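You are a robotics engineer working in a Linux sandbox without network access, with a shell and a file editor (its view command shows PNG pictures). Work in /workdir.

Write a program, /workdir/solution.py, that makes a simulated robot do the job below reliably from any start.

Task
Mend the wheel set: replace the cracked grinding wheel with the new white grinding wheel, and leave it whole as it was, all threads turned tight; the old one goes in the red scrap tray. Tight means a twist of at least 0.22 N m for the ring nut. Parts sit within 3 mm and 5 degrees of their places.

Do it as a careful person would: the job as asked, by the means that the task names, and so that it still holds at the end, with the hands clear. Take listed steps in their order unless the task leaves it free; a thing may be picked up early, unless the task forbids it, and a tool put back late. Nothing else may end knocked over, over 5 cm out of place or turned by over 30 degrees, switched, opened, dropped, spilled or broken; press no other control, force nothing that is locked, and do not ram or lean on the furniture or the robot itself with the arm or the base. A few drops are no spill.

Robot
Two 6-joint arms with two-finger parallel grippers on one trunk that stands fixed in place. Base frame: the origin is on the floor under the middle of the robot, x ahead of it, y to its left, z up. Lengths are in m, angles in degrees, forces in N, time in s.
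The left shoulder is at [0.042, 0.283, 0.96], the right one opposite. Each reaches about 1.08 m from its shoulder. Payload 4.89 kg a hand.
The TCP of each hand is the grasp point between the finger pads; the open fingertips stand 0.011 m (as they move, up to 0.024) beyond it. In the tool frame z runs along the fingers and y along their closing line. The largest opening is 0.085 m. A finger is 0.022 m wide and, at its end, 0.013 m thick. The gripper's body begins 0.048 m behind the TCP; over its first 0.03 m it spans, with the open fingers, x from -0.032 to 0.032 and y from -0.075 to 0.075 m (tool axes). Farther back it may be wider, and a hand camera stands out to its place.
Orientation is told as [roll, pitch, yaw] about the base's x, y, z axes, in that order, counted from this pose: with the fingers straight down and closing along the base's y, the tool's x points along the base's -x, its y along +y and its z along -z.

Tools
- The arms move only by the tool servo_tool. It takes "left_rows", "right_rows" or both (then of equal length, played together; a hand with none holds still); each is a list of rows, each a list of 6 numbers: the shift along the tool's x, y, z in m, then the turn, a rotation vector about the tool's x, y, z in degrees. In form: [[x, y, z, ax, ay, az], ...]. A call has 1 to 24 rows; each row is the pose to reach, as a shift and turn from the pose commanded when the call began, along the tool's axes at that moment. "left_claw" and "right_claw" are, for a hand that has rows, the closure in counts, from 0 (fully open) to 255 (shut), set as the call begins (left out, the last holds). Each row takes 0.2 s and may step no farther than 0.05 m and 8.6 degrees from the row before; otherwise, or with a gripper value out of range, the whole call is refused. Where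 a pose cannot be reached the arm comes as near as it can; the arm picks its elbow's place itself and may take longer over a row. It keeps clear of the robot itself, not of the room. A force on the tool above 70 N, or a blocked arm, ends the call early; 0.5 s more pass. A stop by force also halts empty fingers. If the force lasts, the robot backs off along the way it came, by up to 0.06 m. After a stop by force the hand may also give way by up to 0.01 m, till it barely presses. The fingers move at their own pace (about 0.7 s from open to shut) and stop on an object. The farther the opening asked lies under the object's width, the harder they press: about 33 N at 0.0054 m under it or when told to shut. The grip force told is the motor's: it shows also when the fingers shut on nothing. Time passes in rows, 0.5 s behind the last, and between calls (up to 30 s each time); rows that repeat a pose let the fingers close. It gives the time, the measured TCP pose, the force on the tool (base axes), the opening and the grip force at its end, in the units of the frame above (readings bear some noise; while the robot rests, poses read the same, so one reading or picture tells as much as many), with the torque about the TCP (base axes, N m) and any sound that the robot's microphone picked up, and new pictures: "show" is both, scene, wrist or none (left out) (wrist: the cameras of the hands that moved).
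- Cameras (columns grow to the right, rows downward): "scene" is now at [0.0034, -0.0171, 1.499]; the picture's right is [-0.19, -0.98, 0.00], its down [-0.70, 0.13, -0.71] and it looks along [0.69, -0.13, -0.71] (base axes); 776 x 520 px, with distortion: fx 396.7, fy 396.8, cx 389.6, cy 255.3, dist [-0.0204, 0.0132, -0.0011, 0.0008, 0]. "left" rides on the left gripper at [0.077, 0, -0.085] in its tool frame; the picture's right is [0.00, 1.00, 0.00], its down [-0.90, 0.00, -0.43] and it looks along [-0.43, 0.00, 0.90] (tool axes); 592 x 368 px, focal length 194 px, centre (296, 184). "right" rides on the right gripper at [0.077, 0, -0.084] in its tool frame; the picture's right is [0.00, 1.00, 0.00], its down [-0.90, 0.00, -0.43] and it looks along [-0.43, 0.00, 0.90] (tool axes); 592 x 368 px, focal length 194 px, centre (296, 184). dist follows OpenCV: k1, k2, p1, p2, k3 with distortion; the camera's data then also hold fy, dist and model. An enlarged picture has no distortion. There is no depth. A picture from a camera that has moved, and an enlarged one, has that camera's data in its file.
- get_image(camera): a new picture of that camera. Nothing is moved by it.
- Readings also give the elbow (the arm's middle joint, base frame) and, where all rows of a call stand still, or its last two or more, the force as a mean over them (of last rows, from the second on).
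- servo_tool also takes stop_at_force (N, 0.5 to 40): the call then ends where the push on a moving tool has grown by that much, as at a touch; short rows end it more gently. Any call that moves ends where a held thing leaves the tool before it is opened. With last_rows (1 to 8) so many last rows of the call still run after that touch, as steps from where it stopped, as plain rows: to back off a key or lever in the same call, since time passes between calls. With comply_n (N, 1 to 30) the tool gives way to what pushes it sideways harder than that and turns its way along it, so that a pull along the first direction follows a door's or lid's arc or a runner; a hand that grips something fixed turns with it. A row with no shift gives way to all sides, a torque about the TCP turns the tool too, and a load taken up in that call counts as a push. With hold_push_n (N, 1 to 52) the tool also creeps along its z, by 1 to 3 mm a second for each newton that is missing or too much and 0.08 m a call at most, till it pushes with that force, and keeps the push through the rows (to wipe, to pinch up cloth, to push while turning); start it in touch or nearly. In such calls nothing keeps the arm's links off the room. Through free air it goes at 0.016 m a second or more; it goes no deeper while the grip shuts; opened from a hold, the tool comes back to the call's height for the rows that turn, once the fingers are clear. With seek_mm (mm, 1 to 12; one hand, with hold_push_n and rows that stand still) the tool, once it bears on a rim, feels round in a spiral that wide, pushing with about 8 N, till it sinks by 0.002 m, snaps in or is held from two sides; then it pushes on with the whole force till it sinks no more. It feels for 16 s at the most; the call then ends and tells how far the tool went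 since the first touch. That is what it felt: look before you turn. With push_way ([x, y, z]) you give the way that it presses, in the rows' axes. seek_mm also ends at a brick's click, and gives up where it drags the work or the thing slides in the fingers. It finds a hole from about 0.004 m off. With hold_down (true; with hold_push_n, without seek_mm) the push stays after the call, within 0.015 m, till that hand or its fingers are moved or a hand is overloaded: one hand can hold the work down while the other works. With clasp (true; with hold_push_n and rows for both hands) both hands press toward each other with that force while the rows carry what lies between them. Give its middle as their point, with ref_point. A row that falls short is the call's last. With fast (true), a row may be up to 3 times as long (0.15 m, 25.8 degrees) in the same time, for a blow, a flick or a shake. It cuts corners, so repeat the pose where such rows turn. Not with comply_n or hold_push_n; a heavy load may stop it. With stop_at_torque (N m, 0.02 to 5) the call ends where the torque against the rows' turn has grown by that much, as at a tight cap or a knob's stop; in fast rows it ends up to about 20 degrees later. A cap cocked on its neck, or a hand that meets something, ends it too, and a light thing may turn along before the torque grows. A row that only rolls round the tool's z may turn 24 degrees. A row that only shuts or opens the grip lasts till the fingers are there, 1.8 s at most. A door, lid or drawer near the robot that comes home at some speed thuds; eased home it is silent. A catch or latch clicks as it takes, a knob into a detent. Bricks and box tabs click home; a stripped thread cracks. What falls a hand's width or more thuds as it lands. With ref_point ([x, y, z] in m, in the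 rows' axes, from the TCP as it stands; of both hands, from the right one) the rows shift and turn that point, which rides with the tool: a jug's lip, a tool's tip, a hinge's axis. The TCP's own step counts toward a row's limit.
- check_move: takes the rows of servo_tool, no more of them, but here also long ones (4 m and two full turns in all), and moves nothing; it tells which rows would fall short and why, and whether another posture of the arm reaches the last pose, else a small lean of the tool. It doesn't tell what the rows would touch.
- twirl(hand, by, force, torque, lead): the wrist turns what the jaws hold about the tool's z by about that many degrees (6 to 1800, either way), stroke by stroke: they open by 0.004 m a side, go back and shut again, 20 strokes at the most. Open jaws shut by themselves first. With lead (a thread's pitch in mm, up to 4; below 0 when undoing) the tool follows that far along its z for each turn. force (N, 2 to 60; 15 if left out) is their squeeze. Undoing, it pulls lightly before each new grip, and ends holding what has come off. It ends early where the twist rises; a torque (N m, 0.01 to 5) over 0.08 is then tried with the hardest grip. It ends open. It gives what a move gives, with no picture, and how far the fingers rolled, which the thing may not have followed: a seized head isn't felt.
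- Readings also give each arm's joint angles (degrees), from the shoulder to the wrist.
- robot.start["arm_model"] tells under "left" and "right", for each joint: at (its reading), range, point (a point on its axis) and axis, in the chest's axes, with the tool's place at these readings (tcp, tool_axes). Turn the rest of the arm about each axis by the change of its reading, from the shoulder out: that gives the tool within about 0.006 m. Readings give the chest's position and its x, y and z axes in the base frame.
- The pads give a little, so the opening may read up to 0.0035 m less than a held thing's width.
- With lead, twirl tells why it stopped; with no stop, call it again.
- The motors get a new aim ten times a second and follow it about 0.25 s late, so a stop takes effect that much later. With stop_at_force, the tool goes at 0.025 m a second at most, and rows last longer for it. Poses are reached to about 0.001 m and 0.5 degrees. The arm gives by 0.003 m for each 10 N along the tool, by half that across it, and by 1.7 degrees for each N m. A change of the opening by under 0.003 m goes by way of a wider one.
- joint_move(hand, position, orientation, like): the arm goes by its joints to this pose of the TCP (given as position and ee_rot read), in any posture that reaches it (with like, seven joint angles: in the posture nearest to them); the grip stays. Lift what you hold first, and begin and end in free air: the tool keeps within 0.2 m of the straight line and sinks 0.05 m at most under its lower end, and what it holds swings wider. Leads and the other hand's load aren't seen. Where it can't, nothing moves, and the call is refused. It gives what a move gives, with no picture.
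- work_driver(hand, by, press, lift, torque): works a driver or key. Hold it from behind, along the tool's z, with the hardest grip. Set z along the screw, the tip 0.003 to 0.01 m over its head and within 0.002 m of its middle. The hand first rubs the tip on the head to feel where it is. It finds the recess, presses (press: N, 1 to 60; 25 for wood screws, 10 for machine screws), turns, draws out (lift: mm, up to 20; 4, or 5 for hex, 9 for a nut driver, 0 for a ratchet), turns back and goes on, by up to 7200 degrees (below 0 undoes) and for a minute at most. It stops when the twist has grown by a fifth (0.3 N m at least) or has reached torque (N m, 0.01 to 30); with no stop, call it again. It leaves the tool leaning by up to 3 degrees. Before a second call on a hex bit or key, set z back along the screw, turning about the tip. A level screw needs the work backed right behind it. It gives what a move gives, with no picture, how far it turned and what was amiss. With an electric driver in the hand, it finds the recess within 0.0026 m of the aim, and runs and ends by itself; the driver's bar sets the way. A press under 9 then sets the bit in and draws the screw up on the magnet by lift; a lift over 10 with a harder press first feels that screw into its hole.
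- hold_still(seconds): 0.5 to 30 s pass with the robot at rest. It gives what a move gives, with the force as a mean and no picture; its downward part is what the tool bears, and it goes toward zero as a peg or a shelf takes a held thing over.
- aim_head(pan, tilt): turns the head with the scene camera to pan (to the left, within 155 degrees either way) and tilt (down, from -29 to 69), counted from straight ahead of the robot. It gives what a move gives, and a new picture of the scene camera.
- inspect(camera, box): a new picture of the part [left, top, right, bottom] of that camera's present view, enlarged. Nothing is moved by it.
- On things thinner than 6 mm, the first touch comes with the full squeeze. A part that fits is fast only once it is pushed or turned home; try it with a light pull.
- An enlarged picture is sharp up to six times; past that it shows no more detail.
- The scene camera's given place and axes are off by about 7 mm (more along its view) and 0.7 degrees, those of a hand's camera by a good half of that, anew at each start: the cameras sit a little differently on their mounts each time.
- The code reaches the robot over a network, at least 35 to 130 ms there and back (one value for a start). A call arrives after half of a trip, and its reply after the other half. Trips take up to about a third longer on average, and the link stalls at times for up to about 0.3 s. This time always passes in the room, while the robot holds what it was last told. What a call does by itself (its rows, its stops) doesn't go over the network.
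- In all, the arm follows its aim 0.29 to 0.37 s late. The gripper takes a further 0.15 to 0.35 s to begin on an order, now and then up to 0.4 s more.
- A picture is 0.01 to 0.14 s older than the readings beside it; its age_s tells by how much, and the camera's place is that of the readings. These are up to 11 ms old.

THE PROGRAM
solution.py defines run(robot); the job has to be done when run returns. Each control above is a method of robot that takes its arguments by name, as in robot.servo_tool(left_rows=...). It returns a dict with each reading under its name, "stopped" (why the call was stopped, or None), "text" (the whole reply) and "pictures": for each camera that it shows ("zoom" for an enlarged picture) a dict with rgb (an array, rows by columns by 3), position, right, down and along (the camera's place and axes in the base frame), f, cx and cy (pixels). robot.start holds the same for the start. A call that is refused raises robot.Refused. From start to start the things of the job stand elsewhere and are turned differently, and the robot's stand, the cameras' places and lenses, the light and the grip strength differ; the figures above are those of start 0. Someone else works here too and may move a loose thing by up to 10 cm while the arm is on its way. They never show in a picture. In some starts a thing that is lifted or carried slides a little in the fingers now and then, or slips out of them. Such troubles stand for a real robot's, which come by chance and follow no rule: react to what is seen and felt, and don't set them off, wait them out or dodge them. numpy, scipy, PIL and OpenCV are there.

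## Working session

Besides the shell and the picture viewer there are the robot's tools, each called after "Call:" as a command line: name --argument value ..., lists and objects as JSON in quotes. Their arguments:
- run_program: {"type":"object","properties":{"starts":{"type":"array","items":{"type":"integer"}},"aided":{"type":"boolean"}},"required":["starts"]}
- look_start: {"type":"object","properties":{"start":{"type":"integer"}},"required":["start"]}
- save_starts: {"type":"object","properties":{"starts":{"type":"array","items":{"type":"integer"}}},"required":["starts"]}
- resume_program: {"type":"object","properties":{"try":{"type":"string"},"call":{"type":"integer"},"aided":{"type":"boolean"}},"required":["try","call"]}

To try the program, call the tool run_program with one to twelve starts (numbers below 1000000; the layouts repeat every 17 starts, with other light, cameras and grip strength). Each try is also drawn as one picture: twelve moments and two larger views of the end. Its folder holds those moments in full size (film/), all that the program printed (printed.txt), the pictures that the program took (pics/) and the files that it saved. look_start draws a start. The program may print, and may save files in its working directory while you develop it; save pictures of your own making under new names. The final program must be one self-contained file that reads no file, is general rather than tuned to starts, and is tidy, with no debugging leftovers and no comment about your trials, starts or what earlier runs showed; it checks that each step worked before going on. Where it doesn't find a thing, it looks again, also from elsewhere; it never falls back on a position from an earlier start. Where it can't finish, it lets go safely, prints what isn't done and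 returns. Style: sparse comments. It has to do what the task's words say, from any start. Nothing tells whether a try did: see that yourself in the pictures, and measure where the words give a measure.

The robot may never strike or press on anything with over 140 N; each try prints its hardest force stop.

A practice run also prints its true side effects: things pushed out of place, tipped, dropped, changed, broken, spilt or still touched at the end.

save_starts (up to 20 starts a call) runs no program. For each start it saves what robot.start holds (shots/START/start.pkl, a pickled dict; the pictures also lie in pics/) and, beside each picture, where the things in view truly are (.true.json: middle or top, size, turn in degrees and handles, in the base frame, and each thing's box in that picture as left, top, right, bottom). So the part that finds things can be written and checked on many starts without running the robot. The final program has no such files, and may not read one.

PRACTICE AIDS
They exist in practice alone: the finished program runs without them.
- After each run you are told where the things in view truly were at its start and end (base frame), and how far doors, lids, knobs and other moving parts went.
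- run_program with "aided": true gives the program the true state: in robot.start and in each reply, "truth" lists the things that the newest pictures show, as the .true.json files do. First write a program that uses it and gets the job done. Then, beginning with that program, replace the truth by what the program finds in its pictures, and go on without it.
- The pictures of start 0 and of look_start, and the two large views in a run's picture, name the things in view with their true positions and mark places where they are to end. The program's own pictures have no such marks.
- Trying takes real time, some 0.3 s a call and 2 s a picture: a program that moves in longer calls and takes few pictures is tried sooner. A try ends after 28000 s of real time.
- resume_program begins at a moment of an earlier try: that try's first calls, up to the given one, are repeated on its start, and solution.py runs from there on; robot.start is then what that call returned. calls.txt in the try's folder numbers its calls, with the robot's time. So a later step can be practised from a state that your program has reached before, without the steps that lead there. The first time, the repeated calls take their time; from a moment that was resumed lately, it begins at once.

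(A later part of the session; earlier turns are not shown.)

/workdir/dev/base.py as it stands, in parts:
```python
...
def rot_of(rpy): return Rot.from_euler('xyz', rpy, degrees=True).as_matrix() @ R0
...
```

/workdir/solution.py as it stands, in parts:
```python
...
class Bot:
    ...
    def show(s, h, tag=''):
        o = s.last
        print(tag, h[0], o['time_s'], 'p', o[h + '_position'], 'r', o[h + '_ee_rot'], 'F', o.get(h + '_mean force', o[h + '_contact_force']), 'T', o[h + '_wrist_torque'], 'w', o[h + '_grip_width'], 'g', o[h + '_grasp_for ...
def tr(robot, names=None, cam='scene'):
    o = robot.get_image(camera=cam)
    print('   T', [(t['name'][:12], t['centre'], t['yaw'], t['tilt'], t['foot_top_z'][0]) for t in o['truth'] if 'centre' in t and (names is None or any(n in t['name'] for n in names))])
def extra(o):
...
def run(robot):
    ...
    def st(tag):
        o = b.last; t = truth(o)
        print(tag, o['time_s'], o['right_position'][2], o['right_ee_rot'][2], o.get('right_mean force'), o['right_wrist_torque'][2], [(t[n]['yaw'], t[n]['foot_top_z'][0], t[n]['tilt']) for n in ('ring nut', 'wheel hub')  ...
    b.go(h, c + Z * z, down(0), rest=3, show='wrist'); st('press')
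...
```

```bash
cd /workdir; paste <(sed -n 176,194p runs/011_start4/calls.txt) <(sed -n 176,194p runs/012_start4/calls.txt); ls runs/012_start4/ runs/012_start4/film; ls runs/012_start4/pics | grep png | tr '\n' ' ' | cut -c1-1500
```

```text
176 269.4 s servo_tool	176 271.0 s servo_tool
177 272.2 s servo_tool	177 273.3 s servo_tool
178 273.7 s servo_tool	178 274.8 s servo_tool
179 274.8 s servo_tool	179 275.9 s servo_tool
180 274.9 s get_image	180 276.0 s get_image
181 276.6 s servo_tool	181 277.7 s servo_tool
182 278.2 s servo_tool	182 279.4 s servo_tool
183 279.3 s servo_tool	183 280.4 s servo_tool
184 280.4 s servo_tool	184 281.5 s servo_tool
185 281.5 s servo_tool	185 282.6 s servo_tool
186 283.3 s servo_tool	186 284.0 s servo_tool
187 284.6 s servo_tool	187 285.3 s servo_tool
188 286.7 s servo_tool	188 287.4 s servo_tool
189 287.8 s servo_tool	189 288.4 s servo_tool
190 288.8 s servo_tool	190 289.5 s servo_tool
191 289.9 s servo_tool	191 290.6 s servo_tool
192 291.6 s servo_tool	192 292.3 s servo_tool
193 291.7 s get_image	193 292.4 s get_image
	194 293.9 s servo_tool
runs/012_start4/:
calls.txt
film
film.png
pics
printed.txt
solution.py

runs/012_start4/film:
00_199s.png
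01_211s.png
02_223s.png
03_249s.png
04_262s.png
05_278s.png
06_292s.png
07_309s.png
08_327s.png
09_364s.png
10_385s.png
11_392s.png
233_right.png 235_right.png 236_right.png 237_right.png 238_right.png 239_right.png 246_right.png 247_right.png 252_right.png 254_right.png 259_right.png 260_right.png 266_right.png 267_right.png 273_right.png 274_right.png 275_right.png 276_right.png 277_right.png 278_right.png 279_right.png 280_right.png 281_right.png 282_right.png 284_right.png 285_right.png 286_right.png 289_right.png 
```

```bash
cd /workdir; python3 - <<'EOF'
import pickle,sys
sys.path.insert(0,'dev')
from base import *
for i in range(17):
    s=pickle.load(open(f'shots/{i}/start.pkl','rb'))
    o=[]
    for c in ('scene','left','right'):
        p=s['pictures'][c]
        t=(c[0],p['rgb'].shape[:2],p['f'],p.get('model'),np.round(p['dist'][:2],2).tolist() if 'dist' in p else None)
        if c!='scene':
            R=rot_of(s[c+'_ee_rot']); t+=(np.round(R.T@(p['position']-s[c+'_position']),3).tolist(),np.round(R.T@p['along'],2)[[0]].tolist())
        o.append(t)
    print(i,*o)
EOF
```

```text
0 ('s', (520, 776), 396.7, 'radial', [-0.02, 0.01]) ('l', (368, 592), 194.0, None, None, [0.077, 0.0, -0.085], [-0.43]) ('r', (368, 592), 194.0, None, None, [0.077, 0.001, -0.085], [-0.43])
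1 ('s', (520, 776), 314.1, 'radial', [-0.02, 0.01]) ('l', (368, 592), 194.0, None, None, [0.077, 0.0, -0.085], [-0.43]) ('r', (368, 592), 194.0, None, None, [0.077, 0.001, -0.085], [-0.43])
2 ('s', (520, 776), 373.3, 'radial', [-0.02, 0.01]) ('l', (368, 592), 194.0, None, None, [0.077, 0.0, -0.085], [-0.43]) ('r', (368, 592), 194.0, None, None, [0.077, 0.001, -0.084], [-0.43])
3 ('s', (520, 776), 352.2, 'radial', [-0.02, 0.01]) ('l', (368, 592), 194.0, None, None, [0.077, 0.0, -0.085], [-0.43]) ('r', (368, 592), 194.0, None, None, [0.078, 0.0, -0.085], [-0.43])
4 ('s', (520, 776), 326.8, 'radial', [-0.02, 0.01]) ('l', (368, 592), 194.0, None, None, [0.077, 0.0, -0.085], [-0.43]) ('r', (368, 592), 194.0, None, None, [0.078, -0.0, -0.085], [-0.43])
5 ('s', (520, 776), 389.5, 'radial', [-0.02, 0.01]) ('l', (368, 592), 194.0, None, None, [0.077, -0.0, -0.085], [-0.43]) ('r', (368, 592), 194.0, None, None, [0.076, -0.001, -0.085], [-0.43])
6 ('s', (520, 776), 395.6, 'radial', [-0.02, 0.01]) ('l', (368, 592), 194.0, None, None, [0.077, 0.0, -0.085], [-0.43]) ('r', (368, 592), 194.0, None, None, [0.077, -0.001, -0.085], [-0.43])
7 ('s', (520, 776), 411.8, 'radial', [-0.02, 0.01]) ('l', (368, 592), 194.0, None, None, [0.077, 0.0, -0.085], [-0.43]) ('r', (368, 592), 194.0, None, None, [0.078, -0.001, -0.085], [-0.43])
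8 ('s', (520, 776), 417.4, 'radial', [-0.02, 0.01]) ('l', (368, 592), 194.0, None, None, [0.077, -0.0, -0.085], [-0.43]) ('r', (368, 592), 194.0, None, None, [0.078, 0.001, -0.084], [-0.43])
9 ('s', (520, 776), 416.2, 'radial', [-0.02, 0.01]) ('l', (368, 592), 194.0, None, None, [0.077, 0.0, -0.085], [-0.43]) ('r', (368, 592), 194.0, None, None, [0.076, 0.0, -0.081], [-0.43])
10 ('s', (520, 776), 331.7, 'radial', [-0.02, 0.01]) ('l', (368, 592), 194.0, None, None, [0.077, -0.0, -0.085], [-0.43]) ('r', (368, 592), 194.0, None, None, [0.077, -0.0, -0.085], [-0.43])
11 ('s', (520, 776), 345.2, 'radial', [-0.02, 0.01]) ('l', (368, 592), 194.0, None, None, [0.077, 0.0, -0.085], [-0.43]) ('r', (368, 592), 194.0, None, None, [0.078, 0.0, -0.085], [-0.43])
12 ('s', (520, 776), 372.0, 'radial', [-0.02, 0.01]) ('l', (368, 592), 194.0, None, None, [0.077, -0.0, -0.085], [-0.43]) ('r', (368, 592), 194.0, None, None, [0.076, -0.001, -0.085], [-0.43])
13 ('s', (520, 776), 411.0, 'radial', [-0.02, 0.01]) ('l', (368, 592), 194.0, None, None, [0.077, 0.0, -0.085], [-0.43]) ('r', (368, 592), 194.0, None, None, [0.078, -0.001, -0.085], [-0.43])
14 ('s', (520, 776), 412.9, 'radial', [-0.02, 0.01]) ('l', (368, 592), 194.0, None, None, [0.077, 0.0, -0.085], [-0.43]) ('r', (368, 592), 194.0, None, None, [0.076, 0.001, -0.085], [-0.43])
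15 ('s', (520, 776), 384.5, 'radial', [-0.02, 0.01]) ('l', (368, 592), 194.0, None, None, [0.075, -0.0, -0.081], [-0.43]) ('r', (368, 592), 194.0, None, None, [0.077, -0.001, -0.085], [-0.43])
16 ('s', (520, 776), 313.6, 'radial', [-0.02, 0.01]) ('l', (368, 592), 194.0, None, None, [0.077, 0.0, -0.085], [-0.43]) ('r', (368, 592), 194.0, None, None, [0.076, 0.0, -0.085], [-0.43])
```

```bash
cd /workdir; cat > dev/motion.py <<'EOF'
import numpy as np
import cv2
from scipy.optimize import least_squares
from scipy.spatial.transform import Rotation

UP = np.array([0.0, 0.0, 1.0])
HANDS = ('left', 'right')
TOOL_DOWN = np.diag([-1.0, 1.0, -1.0])


def turn(vector):
    return Rotation.from_rotvec(vector, degrees=True).as_matrix()


def turn_of(matrix):
    return Rotation.from_matrix(matrix).as_rotvec(degrees=True)


def down(yaw=0.0):
    return turn(UP * yaw) @ TOOL_DOWN


def yaw_of(axes):
    return float(np.degrees(np.arctan2(-axes[0, 1], axes[1, 1])))


def heading(degrees):
    return np.array([np.cos(np.radians(degrees)), np.sin(np.radians(degrees)), 0.0])


def at(xy, z):
    return np.array([xy[0], xy[1], z], float)


def tip_reach(opening):
    """How far the fingertips stand beyond the TCP."""
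    return np.sqrt(0.05705 ** 2 - (opening / 2 - 0.005) ** 2) - 0.032


def counts(opening):
    return int(np.clip(round(255 * (1 - opening / 0.085)), 0, 255))


class Arms:
    """Moves in base-frame poses (position, axes) and keeps track of what was commanded."""

    def __init__(self, robot):
        self.robot = robot
        self.last = robot.start
        self.aim = {hand: self.pose(hand) for hand in HANDS}

    def call(self, name, **args):
        reply = getattr(self.robot, name)(**args)
        if 'left_position' in reply:
            self.last = reply
        return reply

    def pose(self, hand):
        axes = Rotation.from_euler('xyz', self.last[hand + '_ee_rot'], degrees=True).as_matrix()
        return np.array(self.last[hand + '_position'], float), axes @ TOOL_DOWN

    def force(self, hand):
        return np.array(self.last.get(hand + '_mean force', self.last[hand + '_contact_force']), float)

    def opening(self, hand):
        return self.last[hand + '_grip_width']

    def play(self, paths, claws=None, **options):
        """Runs lists of poses, one for each hand. Returns why it stopped early, or None."""
        for first in range(0, len(next(iter(paths.values()))), 24):
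            parts = {hand: path[first:first + 24] for hand, path in paths.items()}
            args = {hand + '_claw': claw for hand, claw in (claws or {}).items() if claw is not None}
            for hand, part in parts.items():
                origin, axes = self.aim[hand]
                args[hand + '_rows'] = [np.r_[axes.T @ (p - origin), turn_of(axes.T @ a)].tolist() for p, a in part]
            stopped = self.call('servo_tool', **args, **options)['stopped']
            for hand, part in parts.items():
                self.aim[hand] = self._aim_after_stop(hand, part, stopped) if stopped else part[-1]
            if stopped:
                return stopped
        return None

    def _aim_after_stop(self, hand, path, stopped):
        position, axes = self.pose(hand)
        origin = self.aim[hand][0]
        way = path[-1][0] - origin
        if "row's line" in stopped and np.linalg.norm(way) > 1e-4:
            position = origin + way * ((position - origin) @ way) / (way @ way)
            if np.linalg.norm(turn_of(self.aim[hand][1].T @ path[-1][1])) < 0.5:
                axes = path[-1][1]
        return position, axes

    def move(self, goals, claws=None, step=0.04, step_turn=8.0, rest=0, **options):
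        """Straight moves of one or both hands, then `rest` rows of standing still."""
        ways = {hand: (p - self.aim[hand][0], turn_of(self.aim[hand][1].T @ a)) for hand, (p, a) in goals.items()}
        rows = max(max(np.linalg.norm(shift) / step, np.linalg.norm(spin) / step_turn) for shift, spin in ways.values())
        rows = max(1, int(np.ceil(rows - 1e-6)))
        shares = [k / rows for k in range(1, rows + 1)] + [1.0] * rest
        paths = {hand: [(self.aim[hand][0] + shift * s, self.aim[hand][1] @ turn(spin * s)) for s in shares]
                 for hand, (shift, spin) in ways.items()}
        return self.play(paths, claws, **options)

    def go(self, hand, position, axes=None, claw=None, **options):
        axes = self.aim[hand][1] if axes is None else axes
        return self.move({hand: (np.array(position, float), axes)}, {hand: claw}, **options)

    def settle(self, hand, position, axes=None, within=0.0005, **options):
        """Goes to a pose in free air and takes out what the servo leaves over."""
        axes = self.aim[hand][1] if axes is None else axes
        stopped = self.go(hand, position, axes, rest=2, **options)
        for _ in range(3):
            now, now_axes = self.pose(hand)
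            if stopped or (np.linalg.norm(now - position) < within and np.linalg.norm(turn_of(now_axes.T @ axes)) < 0.3):
                break
            self.aim[hand] = now, now_axes
            stopped = self.go(hand, position, axes, rest=1)
        return stopped

    def roll(self, hand, by, sink=0.0, step_turn=20.0, rest=0, **options):
        """Turns about the tool's z (clockwise seen from above when it points down)."""
        rows = max(1, int(np.ceil(abs(by) / step_turn)))
        shares = [k / rows for k in range(1, rows + 1)] + [1.0] * rest
        position, axes = self.aim[hand]
        stopped = self.call('servo_tool', **{hand + '_rows': [[0, 0, sink * s, 0, 0, by * s] for s in shares]},
                            **options)['stopped']
        self.aim[hand] = self.pose(hand) if stopped else (position + axes[:, 2] * sink, axes @ turn(UP * by))
        return stopped

    def claw(self, hand, claw):
        return self.play({hand: [self.aim[hand]]}, {hand: claw})
EOF
cat > dev/aided1.py <<'EOF'

import pickle
PITCH = 0.002
RINGS = {'ring nut': (0.050, 0.015), 'spacer ring': (0.044, 0.011), 'wheel flange': (0.054, 0.013)}
def clasp_pose(c, az, beta, w, r):
    u = heading(az); b = np.radians(beta)
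    z = -u * np.sin(b) - UP * np.cos(b); x = -u * np.cos(b) + UP * np.sin(b)
    return c + u * np.sqrt(r * r - w * w / 4) - z * tip_reach(w) - x * 0.011, np.c_[x, np.cross(z, x), z]
class Job:
    def __init__(s, robot):
        s.r = robot; s.a = Arms(robot); s.T = {}; s.shots = []; s.upd(robot.start)
    def upd(s, o):
        for t in o.get('truth', []):
            if 'centre' not in t: continue
            old = s.T.get(t['name'])
            if old is None or np.linalg.norm(np.array(old['centre']) - t['centre']) > 0.0015 or abs(old['tilt'] - t['tilt']) > 1:
                if old is not None: print('      T', o.get('time_s'), t['name'], t['centre'], t['yaw'], t['tilt'])
            s.T[t['name']] = t
    def shot(s, cam, tag, box=None):
        o = s.r.inspect(camera=cam, box=box) if box else s.r.get_image(camera=cam)
        s.upd(o); p = dict(o['pictures']['zoom' if box else cam]); p['jpg'] = cv2.imencode('.png', p.pop('rgb')[..., ::-1])[1]
        s.shots.append(dict(tag=tag, cam=cam, pic=p, truth={k: dict(v) for k, v in s.T.items()}, pose={h: s.a.pose(h) for h in HANDS}, opening={h: s.a.opening(h) for h in HANDS}))
    def P(s, n): return np.array(s.T[n]['centre'])
    def show(s, h, tag, st=None):
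        o = s.a.last
        print(tag, h[0], o['time_s'], 'p', o[h + '_position'], 'r', o[h + '_ee_rot'], 'F', s.a.force(h).round(1).tolist(), 'T', o[h + '_wrist_torque'], 'w', o[h + '_grip_width'], 'g', o[h + '_grasp_force'], (st or '')[:70], ' '.join(l for l in o['text'].split('\n') if 'sound' in l or 'hear' in l))
    def home(s, hands=HANDS):
        s.a.move({h: (np.array([0.55, s.hub[1] + (0.40 if h == 'left' else -0.40), 1.0]), down()) for h in hands}, {h: 0 for h in hands})
    def unscrew(s):
        a, h = s.a, s.h
        z = 0.8125 + tip_reach(0.05)
        a.settle(h, at(s.hub, z), down(), claw=counts(0.068))
        a.roll(h, 120)
        for k in range(9):
            a.settle(h, at(s.hub, z), down(-120), within=0.0008)
            a.claw(h, 255)
            st = a.roll(h, -240, -PITCH * 240 / 360, rest=2); z += PITCH * 240 / 360
            if st or k == 0: s.show(h, 'stroke %d' % k, st)
            if k >= 4:
                z0 = a.pose(h)[0][2]; p = a.aim[h][0]
                st = a.go(h, p + UP * 0.003, rest=3); s.show(h, 'pull %d rise %.4f' % (k, a.pose(h)[0][2] - z0), st)
                if a.pose(h)[0][2] - z0 > 0.0015: break
                a.go(h, p)
            a.claw(h, counts(0.064)); a.roll(h, 240)
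        st = a.go(h, at(s.hub, 0.855), step=0.005); s.show(h, 'nut off', st)
        st = a.roll(h, 120, step_turn=12, rest=1); s.shot(h, 'held ring nut'); 
    def park(s, n, spot):
        a, h = s.a, s.h; w = RINGS[n][0]
        st = a.go(h, at(spot, 0.855), down(), step=0.03) or a.go(h, at(spot, 0.728 + tip_reach(w)), step=0.03, rest=2); s.show(h, 'over spot', st)
        st = a.go(h, at(spot, 0.716 + tip_reach(w)), step=0.002, stop_at_force=3); s.show(h, 'parked', st)
        a.claw(h, counts(w + 0.02)); a.go(h, at(spot, 0.79), rest=1); s.shot(h, 'parked ' + n); a.go(h, at(spot, 0.87))
    def take_off(s, n, zb):
        a, h = s.a, s.h; w = RINGS[n][0]
        a.go(h, at(s.hub, 0.87), down(), claw=counts(w + 0.02), rest=1); s.shot(h, 'on hub ' + n)
        a.settle(h, at(s.hub, zb + 0.002 + tip_reach(w))); a.claw(h, 255); s.show(h, 'gripped ' + n)
        st = a.go(h, at(s.hub, 0.855), step=0.005, rest=2); s.show(h, 'lifted', st); s.shot(h, 'held ' + n)
    def put_on(s, n, zb):
        a, h = s.a, s.h; w = RINGS[n][0]
        for k in range(4):
            p = s.P(n); a.go(h, at(p, 0.87), down(), claw=counts(w + 0.025)); a.go(h, at(p, 0.79), rest=1); s.shot(h, 'fetch ' + n)
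            if np.linalg.norm((s.P(n) - p)[:2]) > 0.01: continue
            p = s.P(n); a.settle(h, at(p, s.T[n]['foot_top_z'][0] + 0.002 + tip_reach(w))); s.shot(h, 'around ' + n)
            if np.linalg.norm((s.P(n) - p)[:2]) > 0.002: a.go(h, at(p, 0.87)); continue
            a.claw(h, 255); s.show(h, 'gripped ' + n)
            st = a.go(h, at(p, 0.855), step=0.02) or a.settle(h, at(s.hub, 0.852), step=0.03); s.show(h, 'over hub', st); s.shot(h, 'over hub ' + n)
            if a.opening(h) < w - 0.005: s.shot('scene', 'lost'); continue
            off = s.P(n) - a.pose(h)[0]; print('  in hand', off.round(4), s.T[n]['tilt'])
            break
        st = a.go(h, at(s.hub, zb - 0.003 + tip_reach(w)), step=0.003, stop_at_force=4 if n == 'ring nut' else 10); s.show(h, 'set', st)
        if n != 'ring nut':
            a.claw(h, counts(w + 0.02)); a.go(h, at(s.hub, 0.87), rest=1); s.shot(h, 'seated ' + n)
    def screw(s):
        a, h = s.a, s.h
        a.go(h, a.aim[h][0] - UP * 0.0015, rest=2); s.show(h, 'press')
        by = 120
        for k in range(9):
            st = a.roll(h, by, PITCH * by / 360, step_turn=12, rest=2, stop_at_torque=0.15); s.show(h, 'screw %d' % k, st)
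            if st: break
            z = a.pose(h)[0][2]; p = a.aim[h][0]
            if k < 2:
                a.go(h, at(p, z + 0.002), rest=3); s.show(h, 'pull rise %.4f' % (a.pose(h)[0][2] - z)); a.go(h, p)
            a.claw(h, counts(0.064)); a.roll(h, -240); a.settle(h, at(s.hub, z), down(120), within=0.0008); a.claw(h, 255); by = 240
            if k == 0: a.go(h, a.aim[h][0] - UP * 0.001)
        s.shot(h, 'snug'); print(s.T['ring nut'])
        for i in range(8):
            a.roll(h, 2.0, rest=3); s.show(h, 'more')
            if a.last[h + '_wrist_torque'][2] > 0.7: break
        a.claw(h, counts(0.07)); a.go(h, at(s.hub, 0.87), rest=1); s.shot(h, 'tight'); print(s.T['ring nut'])
    def carry(s, n, far, goal, phi0, phi1):
        a = s.a; w = 0.06
        def T(c, r, phi): return {h: clasp_pose(c, (90 if h == 'left' else -90) + phi, 40 if h == far else 15, w, r) for h in HANDS}
        def sh(tag, st=None):
            for h in HANDS: s.show(h, tag, st)
        for k in range(3):
            c = s.P(n)
            a.move(T(at(c, 0.90), 0.11, phi0), {h: counts(w) for h in HANDS})
            a.move(T(at(c, 0.83), 0.09, phi0), rest=1); s.shot('left', 'above ' + n); s.shot('right', 'above ' + n)
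            if np.linalg.norm(s.P(n) - c) < 0.002: break
        c = c + UP * 0.002
        st = a.move(T(c, 0.085, phi0), step=0.01, rest=2); s.shot(far, 'beside ' + n)
        r = 0.069
        st = a.move(T(c, r, phi0), step=0.003, rest=3); sh('squeeze', st)
        st = a.move(T(at(c, 0.84), r, phi0), step=0.006, rest=3); sh('lift', st); s.shot(far, 'lifted ' + n)
        g = s.P(goal)
        st = a.move(T(at(g, 0.84), r, phi1), step=0.015, rest=3); sh('over', st); s.shot('left', 'over ' + n); s.shot('right', 'over ' + n)
        g = s.P(goal); zg = 0.7795 + 0.002 if goal == 'wheel hub' else 0.7315 + 0.002 + 0.007
        st = a.move(T(at(g, 0.84), r, phi1), step=0.015) or a.move(T(at(g, zg + 0.004), r, phi1), step=0.006, rest=3); sh('low', st)
        st = a.move(T(at(g, zg - 0.001), r, phi1), step=0.002, rest=3); sh('down', st)
        st = a.move(T(at(g, zg - 0.001), 0.081, phi1), step=0.002)
        st = a.move(T(at(g, zg - 0.001), 0.081, phi1), step=0.002, rest=1); sh('open', st)
        a.move(T(at(g, 0.84), 0.083, phi1), step=0.02, rest=1); s.shot(far, 'left ' + n)
        a.move(T(at(g, 0.90), 0.11, phi1))
    def run(s):
        a = s.a; s.hub = s.P('wheel hub')[:2]; h = s.h = 'left' if s.hub[1] > 0 else 'right'; o = 'left' if h == 'right' else 'right'
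        s.home(); s.shot('scene', 'ready')
        for g in (o, h):
            back = (np.array([0.06, 0.42 if g == 'left' else -0.42]) - s.hub); back /= np.linalg.norm(back)
            for yaw, d, z in ((0, 0.07, 0.91), (-90, 0.06, 0.88), (0, 0.06, 0.88), (90, 0.06, 0.88)):
                a.go(g, at(s.hub + back * d, z), down(yaw), rest=2); s.shot(g, 'calib')
            a.go(g, a.aim[g][0], down())
            if g == o: s.home([g])
        a.settle(h, at(s.hub, 0.835 + tip_reach(0.04)), down(), claw=counts(0.04))
        st = a.go(h, at(s.hub, 0.818 + tip_reach(0.04)), step=0.002, stop_at_force=3); s.show(h, 'touch tip %.4f' % (a.pose(h)[0][2] - tip_reach(0.04)), st)
        a.go(h, at(s.hub, 0.86)); a.claw(h, counts(0.068))
        side = 1 if h == 'left' else -1
        spots = {n: s.hub + [-0.16, side * dy] for n, dy in zip(RINGS, (0.12, 0.0, -0.12))}
        s.unscrew(); s.park('ring nut', spots['ring nut'])
        for n, zb in (('spacer ring', 0.8), ('wheel flange', 0.787)):
            s.take_off(n, zb); s.park(n, spots[n])
        s.home(); s.shot('scene', 'stripped')
        s.carry('cracked grinding wheel', 'right', 'red scrap tray', 0, -30)
        s.home(); s.shot('scene', 'bare')
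        s.carry('white grinding wheel', 'left', 'wheel hub', 30, 0)
        s.home(); s.shot('scene', 'wheel on')
        for n, zb in (('wheel flange', 0.787), ('spacer ring', 0.8), ('ring nut', 0.817)): s.put_on(n, zb)
        s.screw(); a.go(h, a.aim[h][0], down()); s.home(); s.shot('scene', 'end')
def run(robot):
    j = Job(robot)
    try: j.run()
    finally: pickle.dump(j.shots, open('shots.pkl', 'wb'))
EOF
cat dev/motion.py dev/aided1.py > solution.py
```

```text
(no output)
```

Call:
run_program --starts '[13,3,6]' --aided true

```text
start 13: the program ran to its end; ended at 480 s after 300 calls; force stops 0; side effects: none; picture: runs/013_start13/film.png
truly, at the start (base frame, m): wheel hub middle [0.868, 0.03, 0.791], turned -90.0 degrees; white grinding wheel middle [0.868, -0.21, 0.767], turned -90.0 degrees; wheel flange middle [0.868, 0.03, 0.793], turned -90.0 degrees; spacer ring middle [0.868, 0.03, 0.805], turned -90.0 degrees; ring nut middle [0.868, 0.03, 0.819], turned -90.0 degrees; cracked grinding wheel middle [0.868, 0.03, 0.779], turned -90.0 degrees; wheel scrap top [0.868, 0.29, 0.724], turned -90.0 degrees; red scrap tray middle [0.868, 0.29, 0.735], turned -90.0 degrees
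truly, at the end (base frame, m): wheel hub middle [0.868, 0.03, 0.791], turned -93.0 degrees; white grinding wheel middle [0.868, 0.03, 0.779], turned -126.0 degrees; wheel flange middle [0.868, 0.03, 0.793], turned -91.0 degrees; spacer ring middle [0.868, 0.03, 0.805], turned 37.0 degrees; ring nut middle [0.868, 0.03, 0.819], turned -44.0 degrees; cracked grinding wheel middle [0.866, 0.286, 0.731], turned -118.0 degrees; wheel scrap top [0.867, 0.285, 0.724], turned -90.0 degrees; red scrap tray middle [0.867, 0.285, 0.735], turned -90.0 degrees
changed by as much 
press l 371.6 p [0.8678, 0.0303, 0.8413] r [0.0, 0.0, 0.1] F [-0.8, 0.1, 1.0] T [-0.08, -0.01, -0.02] w 0.0491 g 31.1  
screw 0 l 374.8 p [0.8678, 0.0301, 0.8408] r [0.2, 0.0, -120.2] F [4.7, -1.2, 2.8] T [0.02, -0.02, 0.04] w 0.0491 g 30.8  
pull rise 0.0000 l 376.3 p [0.8679, 0.0303, 0.8408] r [0.2, -0.1, -120.3] F [2.9, -2.8, -3.5] T [-0.09, -0.07, 0.02] w 0.0491 g 30.4  
screw 1 l 394.4 p [0.868, 0.0301, 0.8396] r [0.0, 0.1, -119.9] F [-1.8, 1.4, 2.7] T [-0.04, -0.06, 0.05] w 0.049 g 31.1  
pull rise 0.0001 l 395.9 p [0.8684, 0.0301, 0.8397] r [-0.2, 0.0, -119.8] F [-2.4, 0.4, -0.3] T [-0.06, 0.04, -0.02] w 0.049 g 31.9  
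screw 2 l 411.3 p [0.8682, 0.0303, 0.8378] r [0.1, -0.1, -119.9] F [-2.0, 0.4, 0.3] T [0.0, -0.03, 0.04] w 0.0486 g 32.0  
screw 3 l 427.6 p [0.8678, 0.0298, 0.8366] r [-0.1, 0.1, -120.1] F [-1.2, 0.6, 2.7] T [-0.07, -0.08, 0.06] w 0.0488 g 30.4  
screw 4 l 442.7 p [0.8684, 0.0305, 0.8359] r [-0.2, -0.2, -120.1] F [-1.4, 3.0, -0.1] T [0.01, 0.0, 0.0] w 0.0483 g 30.7  
screw 5 l 457.6 p [0.8675, 0.0302, 0.8349] r [-0.1, 0.0, -45.8] F [-1.4, 0.2, 0.7] T [0.02, -0.03, -0.37] w 0.0485 g 32.2 stopped in row 16 (left hand): the torque grew by the amount asked; th 
      T None ring nut [0.868, 0.03, 0.819] -30.0 0
{'name': 'ring nut', 'centre': [0.868, 0.03, 0.819], 'size': [0.05, 0.05, 0.015], 'yaw': -30.0, 'tilt': 0, 'foot_top_z': [0.811, 0.826]}
more l 459.2 p [0.8675, 0.0302, 0.8349] r [-0.1, 0.0, -46.6] F [-0.1, 0.5, 0.2] T [-0.04, 0.02, 0.09] w 0.0485 g 32.2  
more l 460.7 p [0.8676, 0.0302, 0.8349] r [-0.1, 0.0, -48.5] F [0.4, -0.2, 0.4] T [-0.02, 0.01, 0.1] w 0.0485 g 31.7  
more l 462.2 p [0.8675, 0.0302, 0.8349] r [-0.1, 0.0, -50.3] F [-0.5, 0.1, 0.5] T [-0.04, 0.01, 0.1] w 0.0485 g 31.8  
more l 463.8 p [0.8676, 0.0302, 0.8349] r [-0.1, 0.1, -51.9] F [-1.2, 2.7, 0.1] T [-0.02, 0.0, 0.33] w 0.0485 g 31.2  
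more l 465.3 p [0.8676, 0.0303, 0.8349] r [-0.1, 0.0, -53.8] F [-0.5, 0.8, 0.3] T [-0.01, 0.0, 0.39] w 0.0485 g 31.2  
more l 466.8 p [0.8676, 0.0303, 0.8349] r [-0.1, 0.0, -56.0] F [0.0, 0.2, 0.2] T [0.01, -0.01, 0.38] w 0.0485 g 31.1  
more l 468.4 p [0.8676, 0.0303, 0.8349] r [-0.1, 0.0, -58.0] F [-0.0, -0.1, -0.0] T [0.01, 0.0, 0.36] w 0.0485 g 31.6  
more l 470.8 p [0.8676, 0.0303, 0.8349] r [-0.1, 0.0, -59.9] F [-0.3, -0.0, -0.0] T [-0.02, 0.0, 0.39] w 0.0485 g 32.3  
{'name': 'ring nut', 'centre': [0.868, 0.03, 0.819], 'size': [0.05, 0.05, 0.015], 'yaw': -44.0, 'tilt': 0, 'foot_top_z': [0.811, 0.826]}

start 3: the program ran to its end; ended at 538 s after 301 calls; force stops 0; side effects: none; picture: runs/013_start3/film.png
truly, at the start (base frame, m): wheel hub middle [0.868, -0.07, 0.791], turned -90.0 degrees; white grinding wheel middle [0.868, -0.31, 0.767], turned -90.0 degrees; wheel flange middle [0.868, -0.07, 0.793], turned -90.0 degrees; spacer ring middle [0.868, -0.07, 0.805], turned -90.0 degrees; ring nut middle [0.868, -0.07, 0.819], turned -90.0 degrees; cracked grinding wheel middle [0.868, -0.07, 0.779], turned -90.0 degrees; wheel scrap top [0.868, 0.19, 0.724], turned -90.0 degrees; red scrap tray middle [0.868, 0.19, 0.735], turned -90.0 degrees
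truly, at the end (base frame, m): wheel hub middle [0.868, -0.07, 0.791], turned -88.0 degrees; white grinding wheel middle [0.868, -0.07, 0.792], turned -120.0 degrees; wheel flange middle [0.868, -0.07, 0.806], turned -88.0 degrees; spacer ring middle [0.867, -0.069, 0.818], turned -7.0 degrees; ring nut middle [0.868, -0.071, 0.831], turned -103.0 degrees; cracked grinding wheel middle [0.87, 0.029, 0.753], turned -98.0 degrees; wheel scrap top [0.867, 0.216, 0.724], turned -91.0 degrees; red scrap tray middle [0.867, 0.216, 0.735], turned -91.0 degrees
0, 0.3, -119.8] F [0.3, -0.3, -1.4] T [-0.04, 0.03, 0.04] w 0.0501 g 28.9  
screw 1 r 390.2 p [0.8684, -0.0699, 0.8478] r [-0.1, 0.1, -120.1] F [-0.5, -2.5, 6.2] T [-0.04, 0.16, 0.04] w 0.0499 g 29.0  
pull rise 0.0017 r 391.8 p [0.8683, -0.0686, 0.8495] r [0.0, 0.2, -120.0] F [-0.2, -0.4, -0.8] T [-0.01, 0.0, -0.04] w 0.0499 g 28.7  
screw 2 r 410.5 p [0.867, -0.0705, 0.8476] r [-0.2, 0.1, -120.1] F [-0.3, -1.4, 2.8] T [-0.03, 0.07, 0.05] w 0.0498 g 28.1  
screw 3 r 427.9 p [0.8682, -0.0705, 0.8479] r [0.1, -0.2, -120.3] F [-0.3, -1.0, 4.6] T [0.03, 0.11, 0.01] w 0.0501 g 28.0  
screw 4 r 443.2 p [0.8685, -0.0708, 0.8477] r [0.0, -0.1, -120.3] F [-0.9, -1.0, 3.2] T [0.01, 0.1, 0.01] w 0.0498 g 28.9  
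screw 5 r 460.7 p [0.8673, -0.0707, 0.8476] r [0.0, 0.0, -119.8] F [-0.2, -1.3, 2.3] T [0.02, 0.05, -0.01] w 0.0501 g 28.6  
screw 6 r 474.4 p [0.8667, -0.0713, 0.8472] r [0.0, 0.1, -119.9] F [-0.3, -1.3, 3.1] T [0.0, 0.1, 0.06] w 0.05 g 28.3  
screw 7 r 489.3 p [0.8664, -0.07, 0.847] r [-0.1, -0.1, -120.1] F [-0.1, -1.1, 3.0] T [0.0, 0.1, 0.0] w 0.0501 g 28.0  
screw 8 r 504.3 p [0.8694, -0.0695, 0.8467] r [-0.2, -0.3, -119.9] F [-0.5, -1.1, 2.7] T [0.01, 0.07, 0.04] w 0.0503 g 28.1  
      T None ring nut [0.868, -0.071, 0.831] -87.0 4
{'name': 'ring nut', 'centre': [0.868, -0.071, 0.831], 'size': [0.05, 0.05, 0.015], 'yaw': -87.0, 'tilt': 4, 'foot_top_z': [0.821, 0.84]}
more r 516.8 p [0.8675, -0.0706, 0.8469] r [-0.1, 0.1, 117.9] F [0.1, -0.4, 0.1] T [-0.04, 0.01, 0.01] w 0.0501 g 28.4  
more r 518.5 p [0.8675, -0.0706, 0.8469] r [0.0, 0.0, 116.2] F [0.1, -0.5, -0.0] T [-0.01, 0.04, -0.01] w 0.0501 g 28.9  
more r 520.1 p [0.8675, -0.0707, 0.8469] r [0.0, 0.0, 114.2] F [0.1, -0.3, -0.1] T [0.03, 0.03, 0.01] w 0.0501 g 28.2  
more r 521.7 p [0.8675, -0.0701, 0.8469] r [0.1, 0.0, 112.1] F [0.0, 0.1, 0.3] T [-0.01, 0.03, -0.02] w 0.0501 g 28.7  
more r 523.4 p [0.8673, -0.0703, 0.8471] r [-0.3, 0.2, 110.2] F [-0.2, -1.0, 0.7] T [-0.01, 0.05, 0.0] w 0.0501 g 28.5  
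more r 525.0 p [0.8681, -0.0702, 0.8472] r [-0.2, 0.2, 108.1] F [-0.2, -0.2, 0.0] T [0.0, 0.07, -0.05] w 0.0501 g 28.9  
more r 526.7 p [0.8681, -0.0703, 0.8472] r [-0.2, 0.2, 106.1] F [0.0, -0.4, 0.1] T [-0.03, 0.01, 0.01] w 0.0501 g 28.4  
more r 528.3 p [0.8681, -0.0704, 0.8472] r [-0.1, 0.2, 104.1] F [-0.1, -0.3, 0.0] T [-0.01, 0.03, 0.03] w 0.0501 g 28.7  
{'name': 'ring nut', 'centre': [0.868, -0.071, 0.831], 'size': [0.05, 0.05, 0.015], 'yaw': -103.0, 'tilt': 4, 'foot_top_z': [0.821, 0.84]}

start 6: the program ran to its end; ended at 449 s after 273 calls; force stops 0; side effects: none; picture: runs/013_start6/film.png
truly, at the start (base frame, m): wheel hub middle [0.768, 0.08, 0.791], turned -90.0 degrees; white grinding wheel middle [0.768, -0.16, 0.767], turned -90.0 degrees; wheel flange middle [0.768, 0.08, 0.793], turned -90.0 degrees; spacer ring middle [0.768, 0.08, 0.805], turned -90.0 degrees; ring nut middle [0.768, 0.08, 0.819], turned -90.0 degrees; cracked grinding wheel middle [0.768, 0.08, 0.779], turned -90.0 degrees; wheel scrap top [0.768, 0.34, 0.724], turned -90.0 degrees; red scrap tray middle [0.768, 0.34, 0.735], turned -90.0 degrees
truly, at the end (base frame, m): wheel hub middle [0.768, 0.08, 0.791], turned -93.0 degrees; white grinding wheel middle [0.767, -0.159, 0.767], turned -91.0 degrees; wheel flange middle [0.768, 0.08, 0.778], turned -90.0 degrees; spacer ring middle [0.768, 0.08, 0.79], turned -85.0 degrees; ring nut middle [0.768, 0.08, 0.819], turned -29.0 degrees; cracked grinding wheel middle [0.767, 0.336, 0.731], turned -119.0 degrees; wheel scrap top [0.766, 0.335, 0.724], turned -91.0 degrees; red scrap tray middle [0.766, 0.335, 0.735], turned -91.0 degrees
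 the force on the tool changed by as much 
press l 339.8 p [0.7685, 0.0803, 0.842] r [0.2, 0.3, -0.1] F [-3.8, 0.3, 2.0] T [0.04, 0.05, -0.01] w 0.0501 g 30.9  
screw 0 l 343.0 p [0.7689, 0.081, 0.8411] r [0.1, 0.2, -119.9] F [-0.9, -0.0, 0.9] T [-0.02, -0.07, 0.06] w 0.0501 g 30.5  
pull rise -0.0001 l 344.5 p [0.7691, 0.0802, 0.841] r [-0.2, 0.3, -119.9] F [-0.9, 1.0, -6.8] T [0.04, 0.04, 0.01] w 0.0501 g 30.3  
screw 1 l 362.9 p [0.7677, 0.0797, 0.8399] r [0.1, -0.3, -119.8] F [-3.2, -1.4, 6.4] T [0.02, 0.0, 0.04] w 0.0497 g 30.3  
pull rise 0.0000 l 364.4 p [0.7677, 0.0797, 0.8399] r [0.1, -0.4, -119.9] F [-1.8, -2.1, 0.9] T [-0.01, 0.03, 0.0] w 0.0497 g 30.9  
screw 2 l 381.1 p [0.7685, 0.0795, 0.8389] r [-0.4, 0.2, -120.2] F [-0.8, 2.8, 0.0] T [-0.01, 0.02, 0.03] w 0.0501 g 30.6  
screw 3 l 395.8 p [0.768, 0.0796, 0.8377] r [0.0, -0.1, -119.9] F [-0.2, -0.3, 0.6] T [0.01, 0.0, 0.01] w 0.05 g 30.8  
screw 4 l 412.3 p [0.7679, 0.0798, 0.837] r [0.1, 0.0, -120.0] F [-1.5, 2.8, 2.5] T [-0.03, -0.01, 0.07] w 0.05 g 30.5  
screw 5 l 427.9 p [0.7681, 0.0802, 0.8365] r [-0.1, 0.1, -52.4] F [-0.5, -0.6, -0.9] T [-0.01, -0.08, -0.37] w 0.05 g 30.8 stopped in row 17 (left hand): the torque grew by the amount asked; th 
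      T None ring nut [0.768, 0.08, 0.819] -22.0 0
{'name': 'ring nut', 'centre': [0.768, 0.08, 0.819], 'size': [0.05, 0.05, 0.015], 'yaw': -22.0, 'tilt': 0, 'foot_top_z': [0.811, 0.827]}
more l 429.5 p [0.7681, 0.0802, 0.8365] r [0.1, 0.1, -53.3] F [-0.6, -0.1, -0.1] T [0.0, -0.04, 0.02] w 0.05 g 30.4  
more l 431.1 p [0.7681, 0.0803, 0.8365] r [0.1, 0.1, -55.2] F [-0.2, 0.1, 0.2] T [0.0, 0.06, 0.12] w 0.05 g 30.3  
more l 432.6 p [0.7681, 0.0802, 0.8365] r [0.1, 0.1, -57.2] F [-0.4, -0.0, 0.4] T [-0.02, -0.1, 0.07] w 0.05 g 30.2  
more l 434.1 p [0.768, 0.0801, 0.8365] r [0.1, 0.1, -58.6] F [-0.2, -1.1, -0.2] T [-0.02, 0.0, 0.38] w 0.05 g 30.2  
more l 435.7 p [0.768, 0.0802, 0.8365] r [0.0, 0.1, -60.8] F [-0.3, -0.4, -0.1] T [-0.02, -0.02, 0.39] w 0.05 g 30.5  
more l 437.3 p [0.768, 0.0802, 0.8365] r [0.0, 0.1, -62.8] F [-0.2, 0.2, 0.2] T [0.01, 0.0, 0.31] w 0.05 g 29.9  
more l 438.8 p [0.7678, 0.0806, 0.8365] r [0.0, 0.0, -65.0] F [0.1, -2.2, 0.1] T [-0.05, -0.02, 0.22] w 0.0494 g 29.8  
more l 440.3 p [0.768, 0.0804, 0.8365] r [-0.2, 0.1, -67.1] F [-2.8, -1.5, 0.6] T [-0.02, 0.03, 0.19] w 0.0494 g 29.0  
{'name': 'ring nut', 'centre': [0.768, 0.08, 0.819], 'size': [0.05, 0.05, 0.015], 'yaw': -29.0, 'tilt': 0, 'foot_top_z': [0.811, 0.826]}
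```

```bash
cd /workdir; f() { sed -E 's/ r \[[^]]*\]//; s/ T \[[^]]*\]//; s/stopped in row/ST/' | cut -c1-150; }; for s in 3 6; do echo == $s; grep -vE '^(screw|more|pull|stroke)' runs/013_start$s/printed.txt | awk '/squeeze/{p=1} p' | awk '/gripped wheel flange/{exit} {print}' | f; done
```

```text
== 3
squeeze l 224.5 p [0.8706, 0.0135, 0.7976] F [-2.5, 8.6, -1.1] w 0.0607 g 1.6  
squeeze r 224.5 p [0.8666, -0.1581, 0.7883] F [1.3, -8.6, -0.8] w 0.061 g 2.0  
lift l 227.9 p [0.8714, 0.0145, 0.8531] F [-2.4, 10.8, -2.6] w 0.0607 g 1.4  
lift r 227.9 p [0.8671, -0.1568, 0.8472] F [1.9, -11.0, -2.6] w 0.0612 g 2.8  
      T None cracked grinding wheel [0.869, -0.069, 0.837] -86.0 1
over l 233.4 p [0.9097, 0.2603, 0.8557] F [0.0, 0.1, -0.1] w 0.0606 g 0.1  
over r 233.4 p [0.8263, 0.117, 0.8489] F [0.1, 0.2, 0.0] w 0.0603 g 0.1  
      T None cracked grinding wheel [0.869, 0.025, 0.754] -98.0 21
      T None red scrap tray [0.869, 0.218, 0.735] -90.0 0
low l 239.6 p [0.9107, 0.2875, 0.7591] F [-0.2, 0.2, 0.0] w 0.0606 g 0.0  
low r 239.6 p [0.8274, 0.1452, 0.7523] F [0.2, -0.2, 0.2] w 0.0603 g 0.1  
down l 241.6 p [0.9097, 0.2868, 0.7546] F [-0.5, 0.1, -0.1] w 0.0606 g 0.0  
down r 241.6 p [0.8276, 0.1452, 0.7476] F [0.3, 0.1, 0.4] w 0.0603 g 0.0  
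open l 245.1 p [0.9157, 0.2966, 0.7552] F [-1.3, -3.8, 0.5] w 0.0601 g 0.0  
open r 245.1 p [0.821, 0.1353, 0.7478] F [1.1, 4.4, 2.2] w 0.0598 g 0.1  
      T None red scrap tray [0.867, 0.215, 0.735] -91.0 0
squeeze l 264.2 p [0.8259, -0.2348, 0.7697] F [-11.3, 11.9, 0.1] w 0.0618 g 3.5  
squeeze r 264.2 p [0.908, -0.3834, 0.787] F [10.4, -10.5, 0.0] w 0.061 g 2.6  
lift l 268.0 p [0.8271, -0.2357, 0.8391] F [-11.6, 11.8, -3.8] w 0.0618 g 4.3  
lift r 268.0 p [0.9092, -0.3839, 0.8558] F [11.2, -11.7, -1.2] w 0.0617 g 3.3  
      T None white grinding wheel [0.87, -0.312, 0.837] -88.0 1
over l 273.0 p [0.8678, 0.0161, 0.8392] F [-0.4, 8.0, -3.0] w 0.0611 g 2.2  
over r 273.0 p [0.8671, -0.1539, 0.8535] F [0.2, -7.9, -2.2] w 0.0613 g 1.9  
      T None white grinding wheel [0.868, -0.071, 0.836] -118.0 1
low l 277.3 p [0.8698, 0.0169, 0.7924] F [-3.3, 10.3, 4.7] w 0.0605 g 0.0 ST 12 (left hand): the held thing left the tool; the comma 
low r 277.3 p [0.8671, -0.1528, 0.8046] F [0.8, -11.8, 1.5] w 0.0602 g 0.3 ST 12 (left hand): the held thing left the tool; the comma 
down l 279.8 p [0.8679, 0.0138, 0.7891] F [-0.0, 1.0, 0.7] w 0.0611 g 0.5  
down r 279.8 p [0.8686, -0.1522, 0.8007] F [-3.0, -11.7, 5.4] w 0.0616 g 4.1  
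open l 283.2 p [0.8679, 0.0256, 0.788] F [-0.7, -0.3, 0.0] w 0.0602 g 0.1  
open r 283.2 p [0.8681, -0.1607, 0.7972] F [0.6, -0.2, -0.3] w 0.0602 g 0.0  
      T None white grinding wheel [0.868, -0.07, 0.792] -118.0 4
== 6
squeeze l 210.7 p [0.7688, 0.163, 0.7957] F [1.9, 10.7, -0.9] w 0.0609 g 2.2  
squeeze r 210.7 p [0.7692, -0.0073, 0.7869] F [-1.2, -10.0, 0.1] w 0.0609 g 1.9  
lift l 214.0 p [0.7683, 0.1637, 0.8533] F [1.9, 10.7, -2.3] w 0.0609 g 0.6  
lift r 214.0 p [0.7689, -0.0069, 0.845] F [-2.0, -10.8, -2.8] w 0.0609 g 2.4  
      T None cracked grinding wheel [0.768, 0.081, 0.837] -89.0 1
over l 219.2 p [0.8107, 0.4125, 0.8533] F [10.4, 11.9, -2.2] w 0.0616 g 4.2  
over r 219.2 p [0.7271, 0.2652, 0.8432] F [-9.8, -11.3, -0.1] w 0.0614 g 4.5  
      T None cracked grinding wheel [0.77, 0.341, 0.836] -119.0 1
low l 224.9 p [0.8098, 0.4117, 0.761] F [9.5, 12.2, -1.8] w 0.0616 g 4.3  
low r 224.9 p [0.7261, 0.2646, 0.7458] F [-9.2, -11.7, -0.0] w 0.0614 g 3.6  
down l 226.8 p [0.81, 0.4122, 0.754] F [9.4, 11.5, -2.5] w 0.0616 g 3.3  
down r 226.8 p [0.726, 0.265, 0.7453] F [-8.3, -11.3, 3.3] w 0.0614 g 4.3  
open l 230.2 p [0.8132, 0.4168, 0.7546] F [0.0, -1.8, -0.1] w 0.0605 g 0.0  
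open r 230.2 p [0.7205, 0.258, 0.7474] F [-0.2, 1.4, 0.7] w 0.0603 g 0.1  
      T None cracked grinding wheel [0.767, 0.336, 0.731] -119.0 0
      T None red scrap tray [0.766, 0.335, 0.735] -91.0 0
squeeze l 248.2 p [0.725, -0.084, 0.7748] F [-7.5, 12.5, 0.0] w 0.0609 g 3.0  
squeeze r 248.2 p [0.8101, -0.2309, 0.7844] F [6.8, -13.2, -1.5] w 0.0604 g 0.8  
lift l 249.4 p [0.7244, -0.0835, 0.7817] F [-0.2, 0.8, -1.5] w 0.0602 g 0.2 ST 4 (left hand): the held thing left the tool; the comman 
lift r 249.4 p [0.8097, -0.2312, 0.7899] F [1.9, -1.8, -0.9] w 0.0604 g 0.3 ST 4 (left hand): the held thing left the tool; the comman 
over l 254.4 p [0.7681, 0.1629, 0.8482] F [-0.1, -0.0, 0.1] w 0.0602 g 0.0  
over r 254.4 p [0.7683, 0.0028, 0.8564] F [-0.0, 0.0, -0.1] w 0.0604 g 0.0  
low l 258.8 p [0.768, 0.1638, 0.7928] F [0.2, -0.2, 0.1] w 0.0602 g 0.2  
low r 258.8 p [0.7685, 0.0033, 0.8028] F [-0.1, 0.0, -0.5] w 0.0604 g 0.1  
down l 260.8 p [0.768, 0.1639, 0.7882] F [0.0, 0.0, 0.2] w 0.0602 g 0.2  
down r 260.8 p [0.7685, 0.0023, 0.7971] F [-0.2, -0.2, 0.1] w 0.0604 g 0.0  
open l 264.1 p [0.7672, 0.1759, 0.788] F [-0.1, 0.0, 0.1] w 0.0602 g 0.2  
open r 264.1 p [0.7689, -0.0116, 0.7978] F [0.1, -0.1, 0.2] w 0.0604 g 0.0  
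```

```bash
cd /workdir; grep -hE 'in hand|lost' runs/013_start*/printed.txt | tr '\n' ';'; echo; grep -hE '^(touch|set|parked)' runs/013_start13/printed.txt | cut -c1-80
python3 - <<'EOF'
s=open('/workdir/dev/motion.py').read()
a=s.index('    def settle'); b=s.index('    def roll')
s=s[:a]+'''    def settle(self, goals, claws=None, within=0.0006, **options):
        """Goes to poses in free air and takes out what the servo leaves over."""
        stopped = self.move(goals, claws, rest=2, **options)
        for _ in range(3):
            now = {hand: self.pose(hand) for hand in goals}
            off = [hand for hand, (p, a) in goals.items()
                   if np.linalg.norm(now[hand][0] - p) > within or np.linalg.norm(turn_of(now[hand][1].T @ a)) > 0.3]
            if stopped or not off:
                break
            self.aim.update({hand: now[hand] for hand in off})
            stopped = self.move({hand: goals[hand] for hand in off}, rest=2)
        return stopped

'''+s[b:]
open('/workdir/dev/motion.py','w').write(s)
s=open('/workdir/dev/aided1.py').read()
open('/workdir/dev/t_head.py','w').write(s[:s.index('    def unscrew')])
EOF
cat dev/motion.py dev/t_head.py > solution.py; cat >> solution.py <<'EOF'
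    def run(s):
        a = s.a; s.hub = s.P('wheel hub')[:2]; n = 'white grinding wheel'; w = 0.06; far = 'left'
        s.home(); s.shot('scene', 'ready')
        def T(c, r, phi): return {h: clasp_pose(c, (90 if h == 'left' else -90) + phi, 40 if h == far else 15, w, r) for h in HANDS}
        def sh(tag, st=None):
            o = a.last
            print(tag, o['time_s'], 'gap %.4f' % np.linalg.norm(a.pose('left')[0] - a.pose('right')[0]), *['%s z %.4f F %s g %.1f w %.4f' % (h[0], a.pose(h)[0][2], a.force(h).round(0), o[h + '_grasp_force'], a.opening(h)) for h in HANDS], (st or '')[:200])
        def carry(c0, f0, c1, f1, r, step, **kw):
            N = int(np.ceil(np.linalg.norm(c1 - c0) / step)) or 1
            L = [T(c0 + (c1 - c0) * k / N, r, f0 + (f1 - f0) * k / N) for k in list(range(1, N + 1)) + [N, N]]
            return a.play({h: [t[h] for t in L] for h in HANDS}, **kw)
        for mode in ('pos', 'clasp'):
            c = s.P(n); c[2] = 0.7675
            a.move(T(at(c, 0.90), 0.11, 30), {h: counts(w) for h in HANDS}); a.settle(T(at(c, 0.80), 0.085, 30)); a.settle(T(c, 0.081, 30), step=0.01); sh('beside')
            r = 0.065 if mode == 'pos' else 0.074
            kw = {} if mode == 'pos' else dict(clasp=True, hold_push_n=25)
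            st = a.move(T(c, r, 30), step=0.003, rest=3); sh(mode + ' squeeze', st)
            if kw: st = a.move(T(c, r, 30), rest=10, **kw); sh('clasp', st); print(a.last['text'].split('head pan')[1][:400])
            pts = [(c, 30), (at(c, 0.85), 30), (at(s.hub, 0.85), 0), (at(c, 0.85), 30), (at(c, 0.772), 30), (at(c, 0.767), 30)]
            for (c0, f0), (c1, f1) in zip(pts, pts[1:]):
                st = carry(c0, f0, c1, f1, r, 0.006 if f0 == f1 else 0.015, **kw); sh('to %s' % c1.round(3), st); s.shot('left', 'x')
                if st: break
            a.aim = {h: a.pose(h) for h in HANDS}
            for i in range(2): st = a.move(T(c1, 0.085, f1), step=0.002); sh('open', st)
            a.move(T(at(c, 0.90), 0.11, 30)); s.shot('left', 'x')
def run(robot): Job(robot).run()
EOF
```

```text
  in hand [-0.0001  0.0003 -0.0169] 0;  in hand [-0.0007 -0.0006 -0.0191] 180;  in hand [-0.0005 -0.0002 -0.0153] 0;  in hand [ 0.0005  0.0001 -0.0153] 1;  in hand [-0.0006  0.0002 -0.0189] 1;  in hand [ 0.001  -0.0002 -0.0165] 0;  in hand [ 0.0008 -0.0004 -0.0161] 0;  in hand [-0.001  -0.0003 -0.0187] 0;  in hand [ 0.0009 -0.0002 -0.0162] 1;
touch tip 0.8258 l 47.4 p [0.8681, 0.0302, 0.8488] r [-0.1, 0.1, -0.1] F [-0.1, 
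parked l 147.7 p [0.7078, 0.1492, 0.7433] r [-0.1, 0.0, -0.1] F [0.1, 0.2, 0.1] 
parked l 168.9 p [0.7079, 0.0291, 0.7445] r [-0.2, 0.0, -0.1] F [0.6, -0.1, 1.0]
parked l 190.6 p [0.7093, -0.0914, 0.7423] r [0.0, 0.2, 0.3] F [-0.4, -0.8, 0.1]
set l 308.6 p [0.8676, 0.0296, 0.8099] r [0.1, -0.2, 0.1] F [-0.1, -0.1, 0.2] T 
set l 346.7 p [0.8689, 0.0297, 0.8243] r [-0.1, 0.0, -0.4] F [-1.6, 1.4, 4.8] T 
set l 370.3 p [0.8678, 0.0303, 0.8413] r [0.0, 0.0, 0.1] F [0.2, 0.1, -2.1] T [-
```

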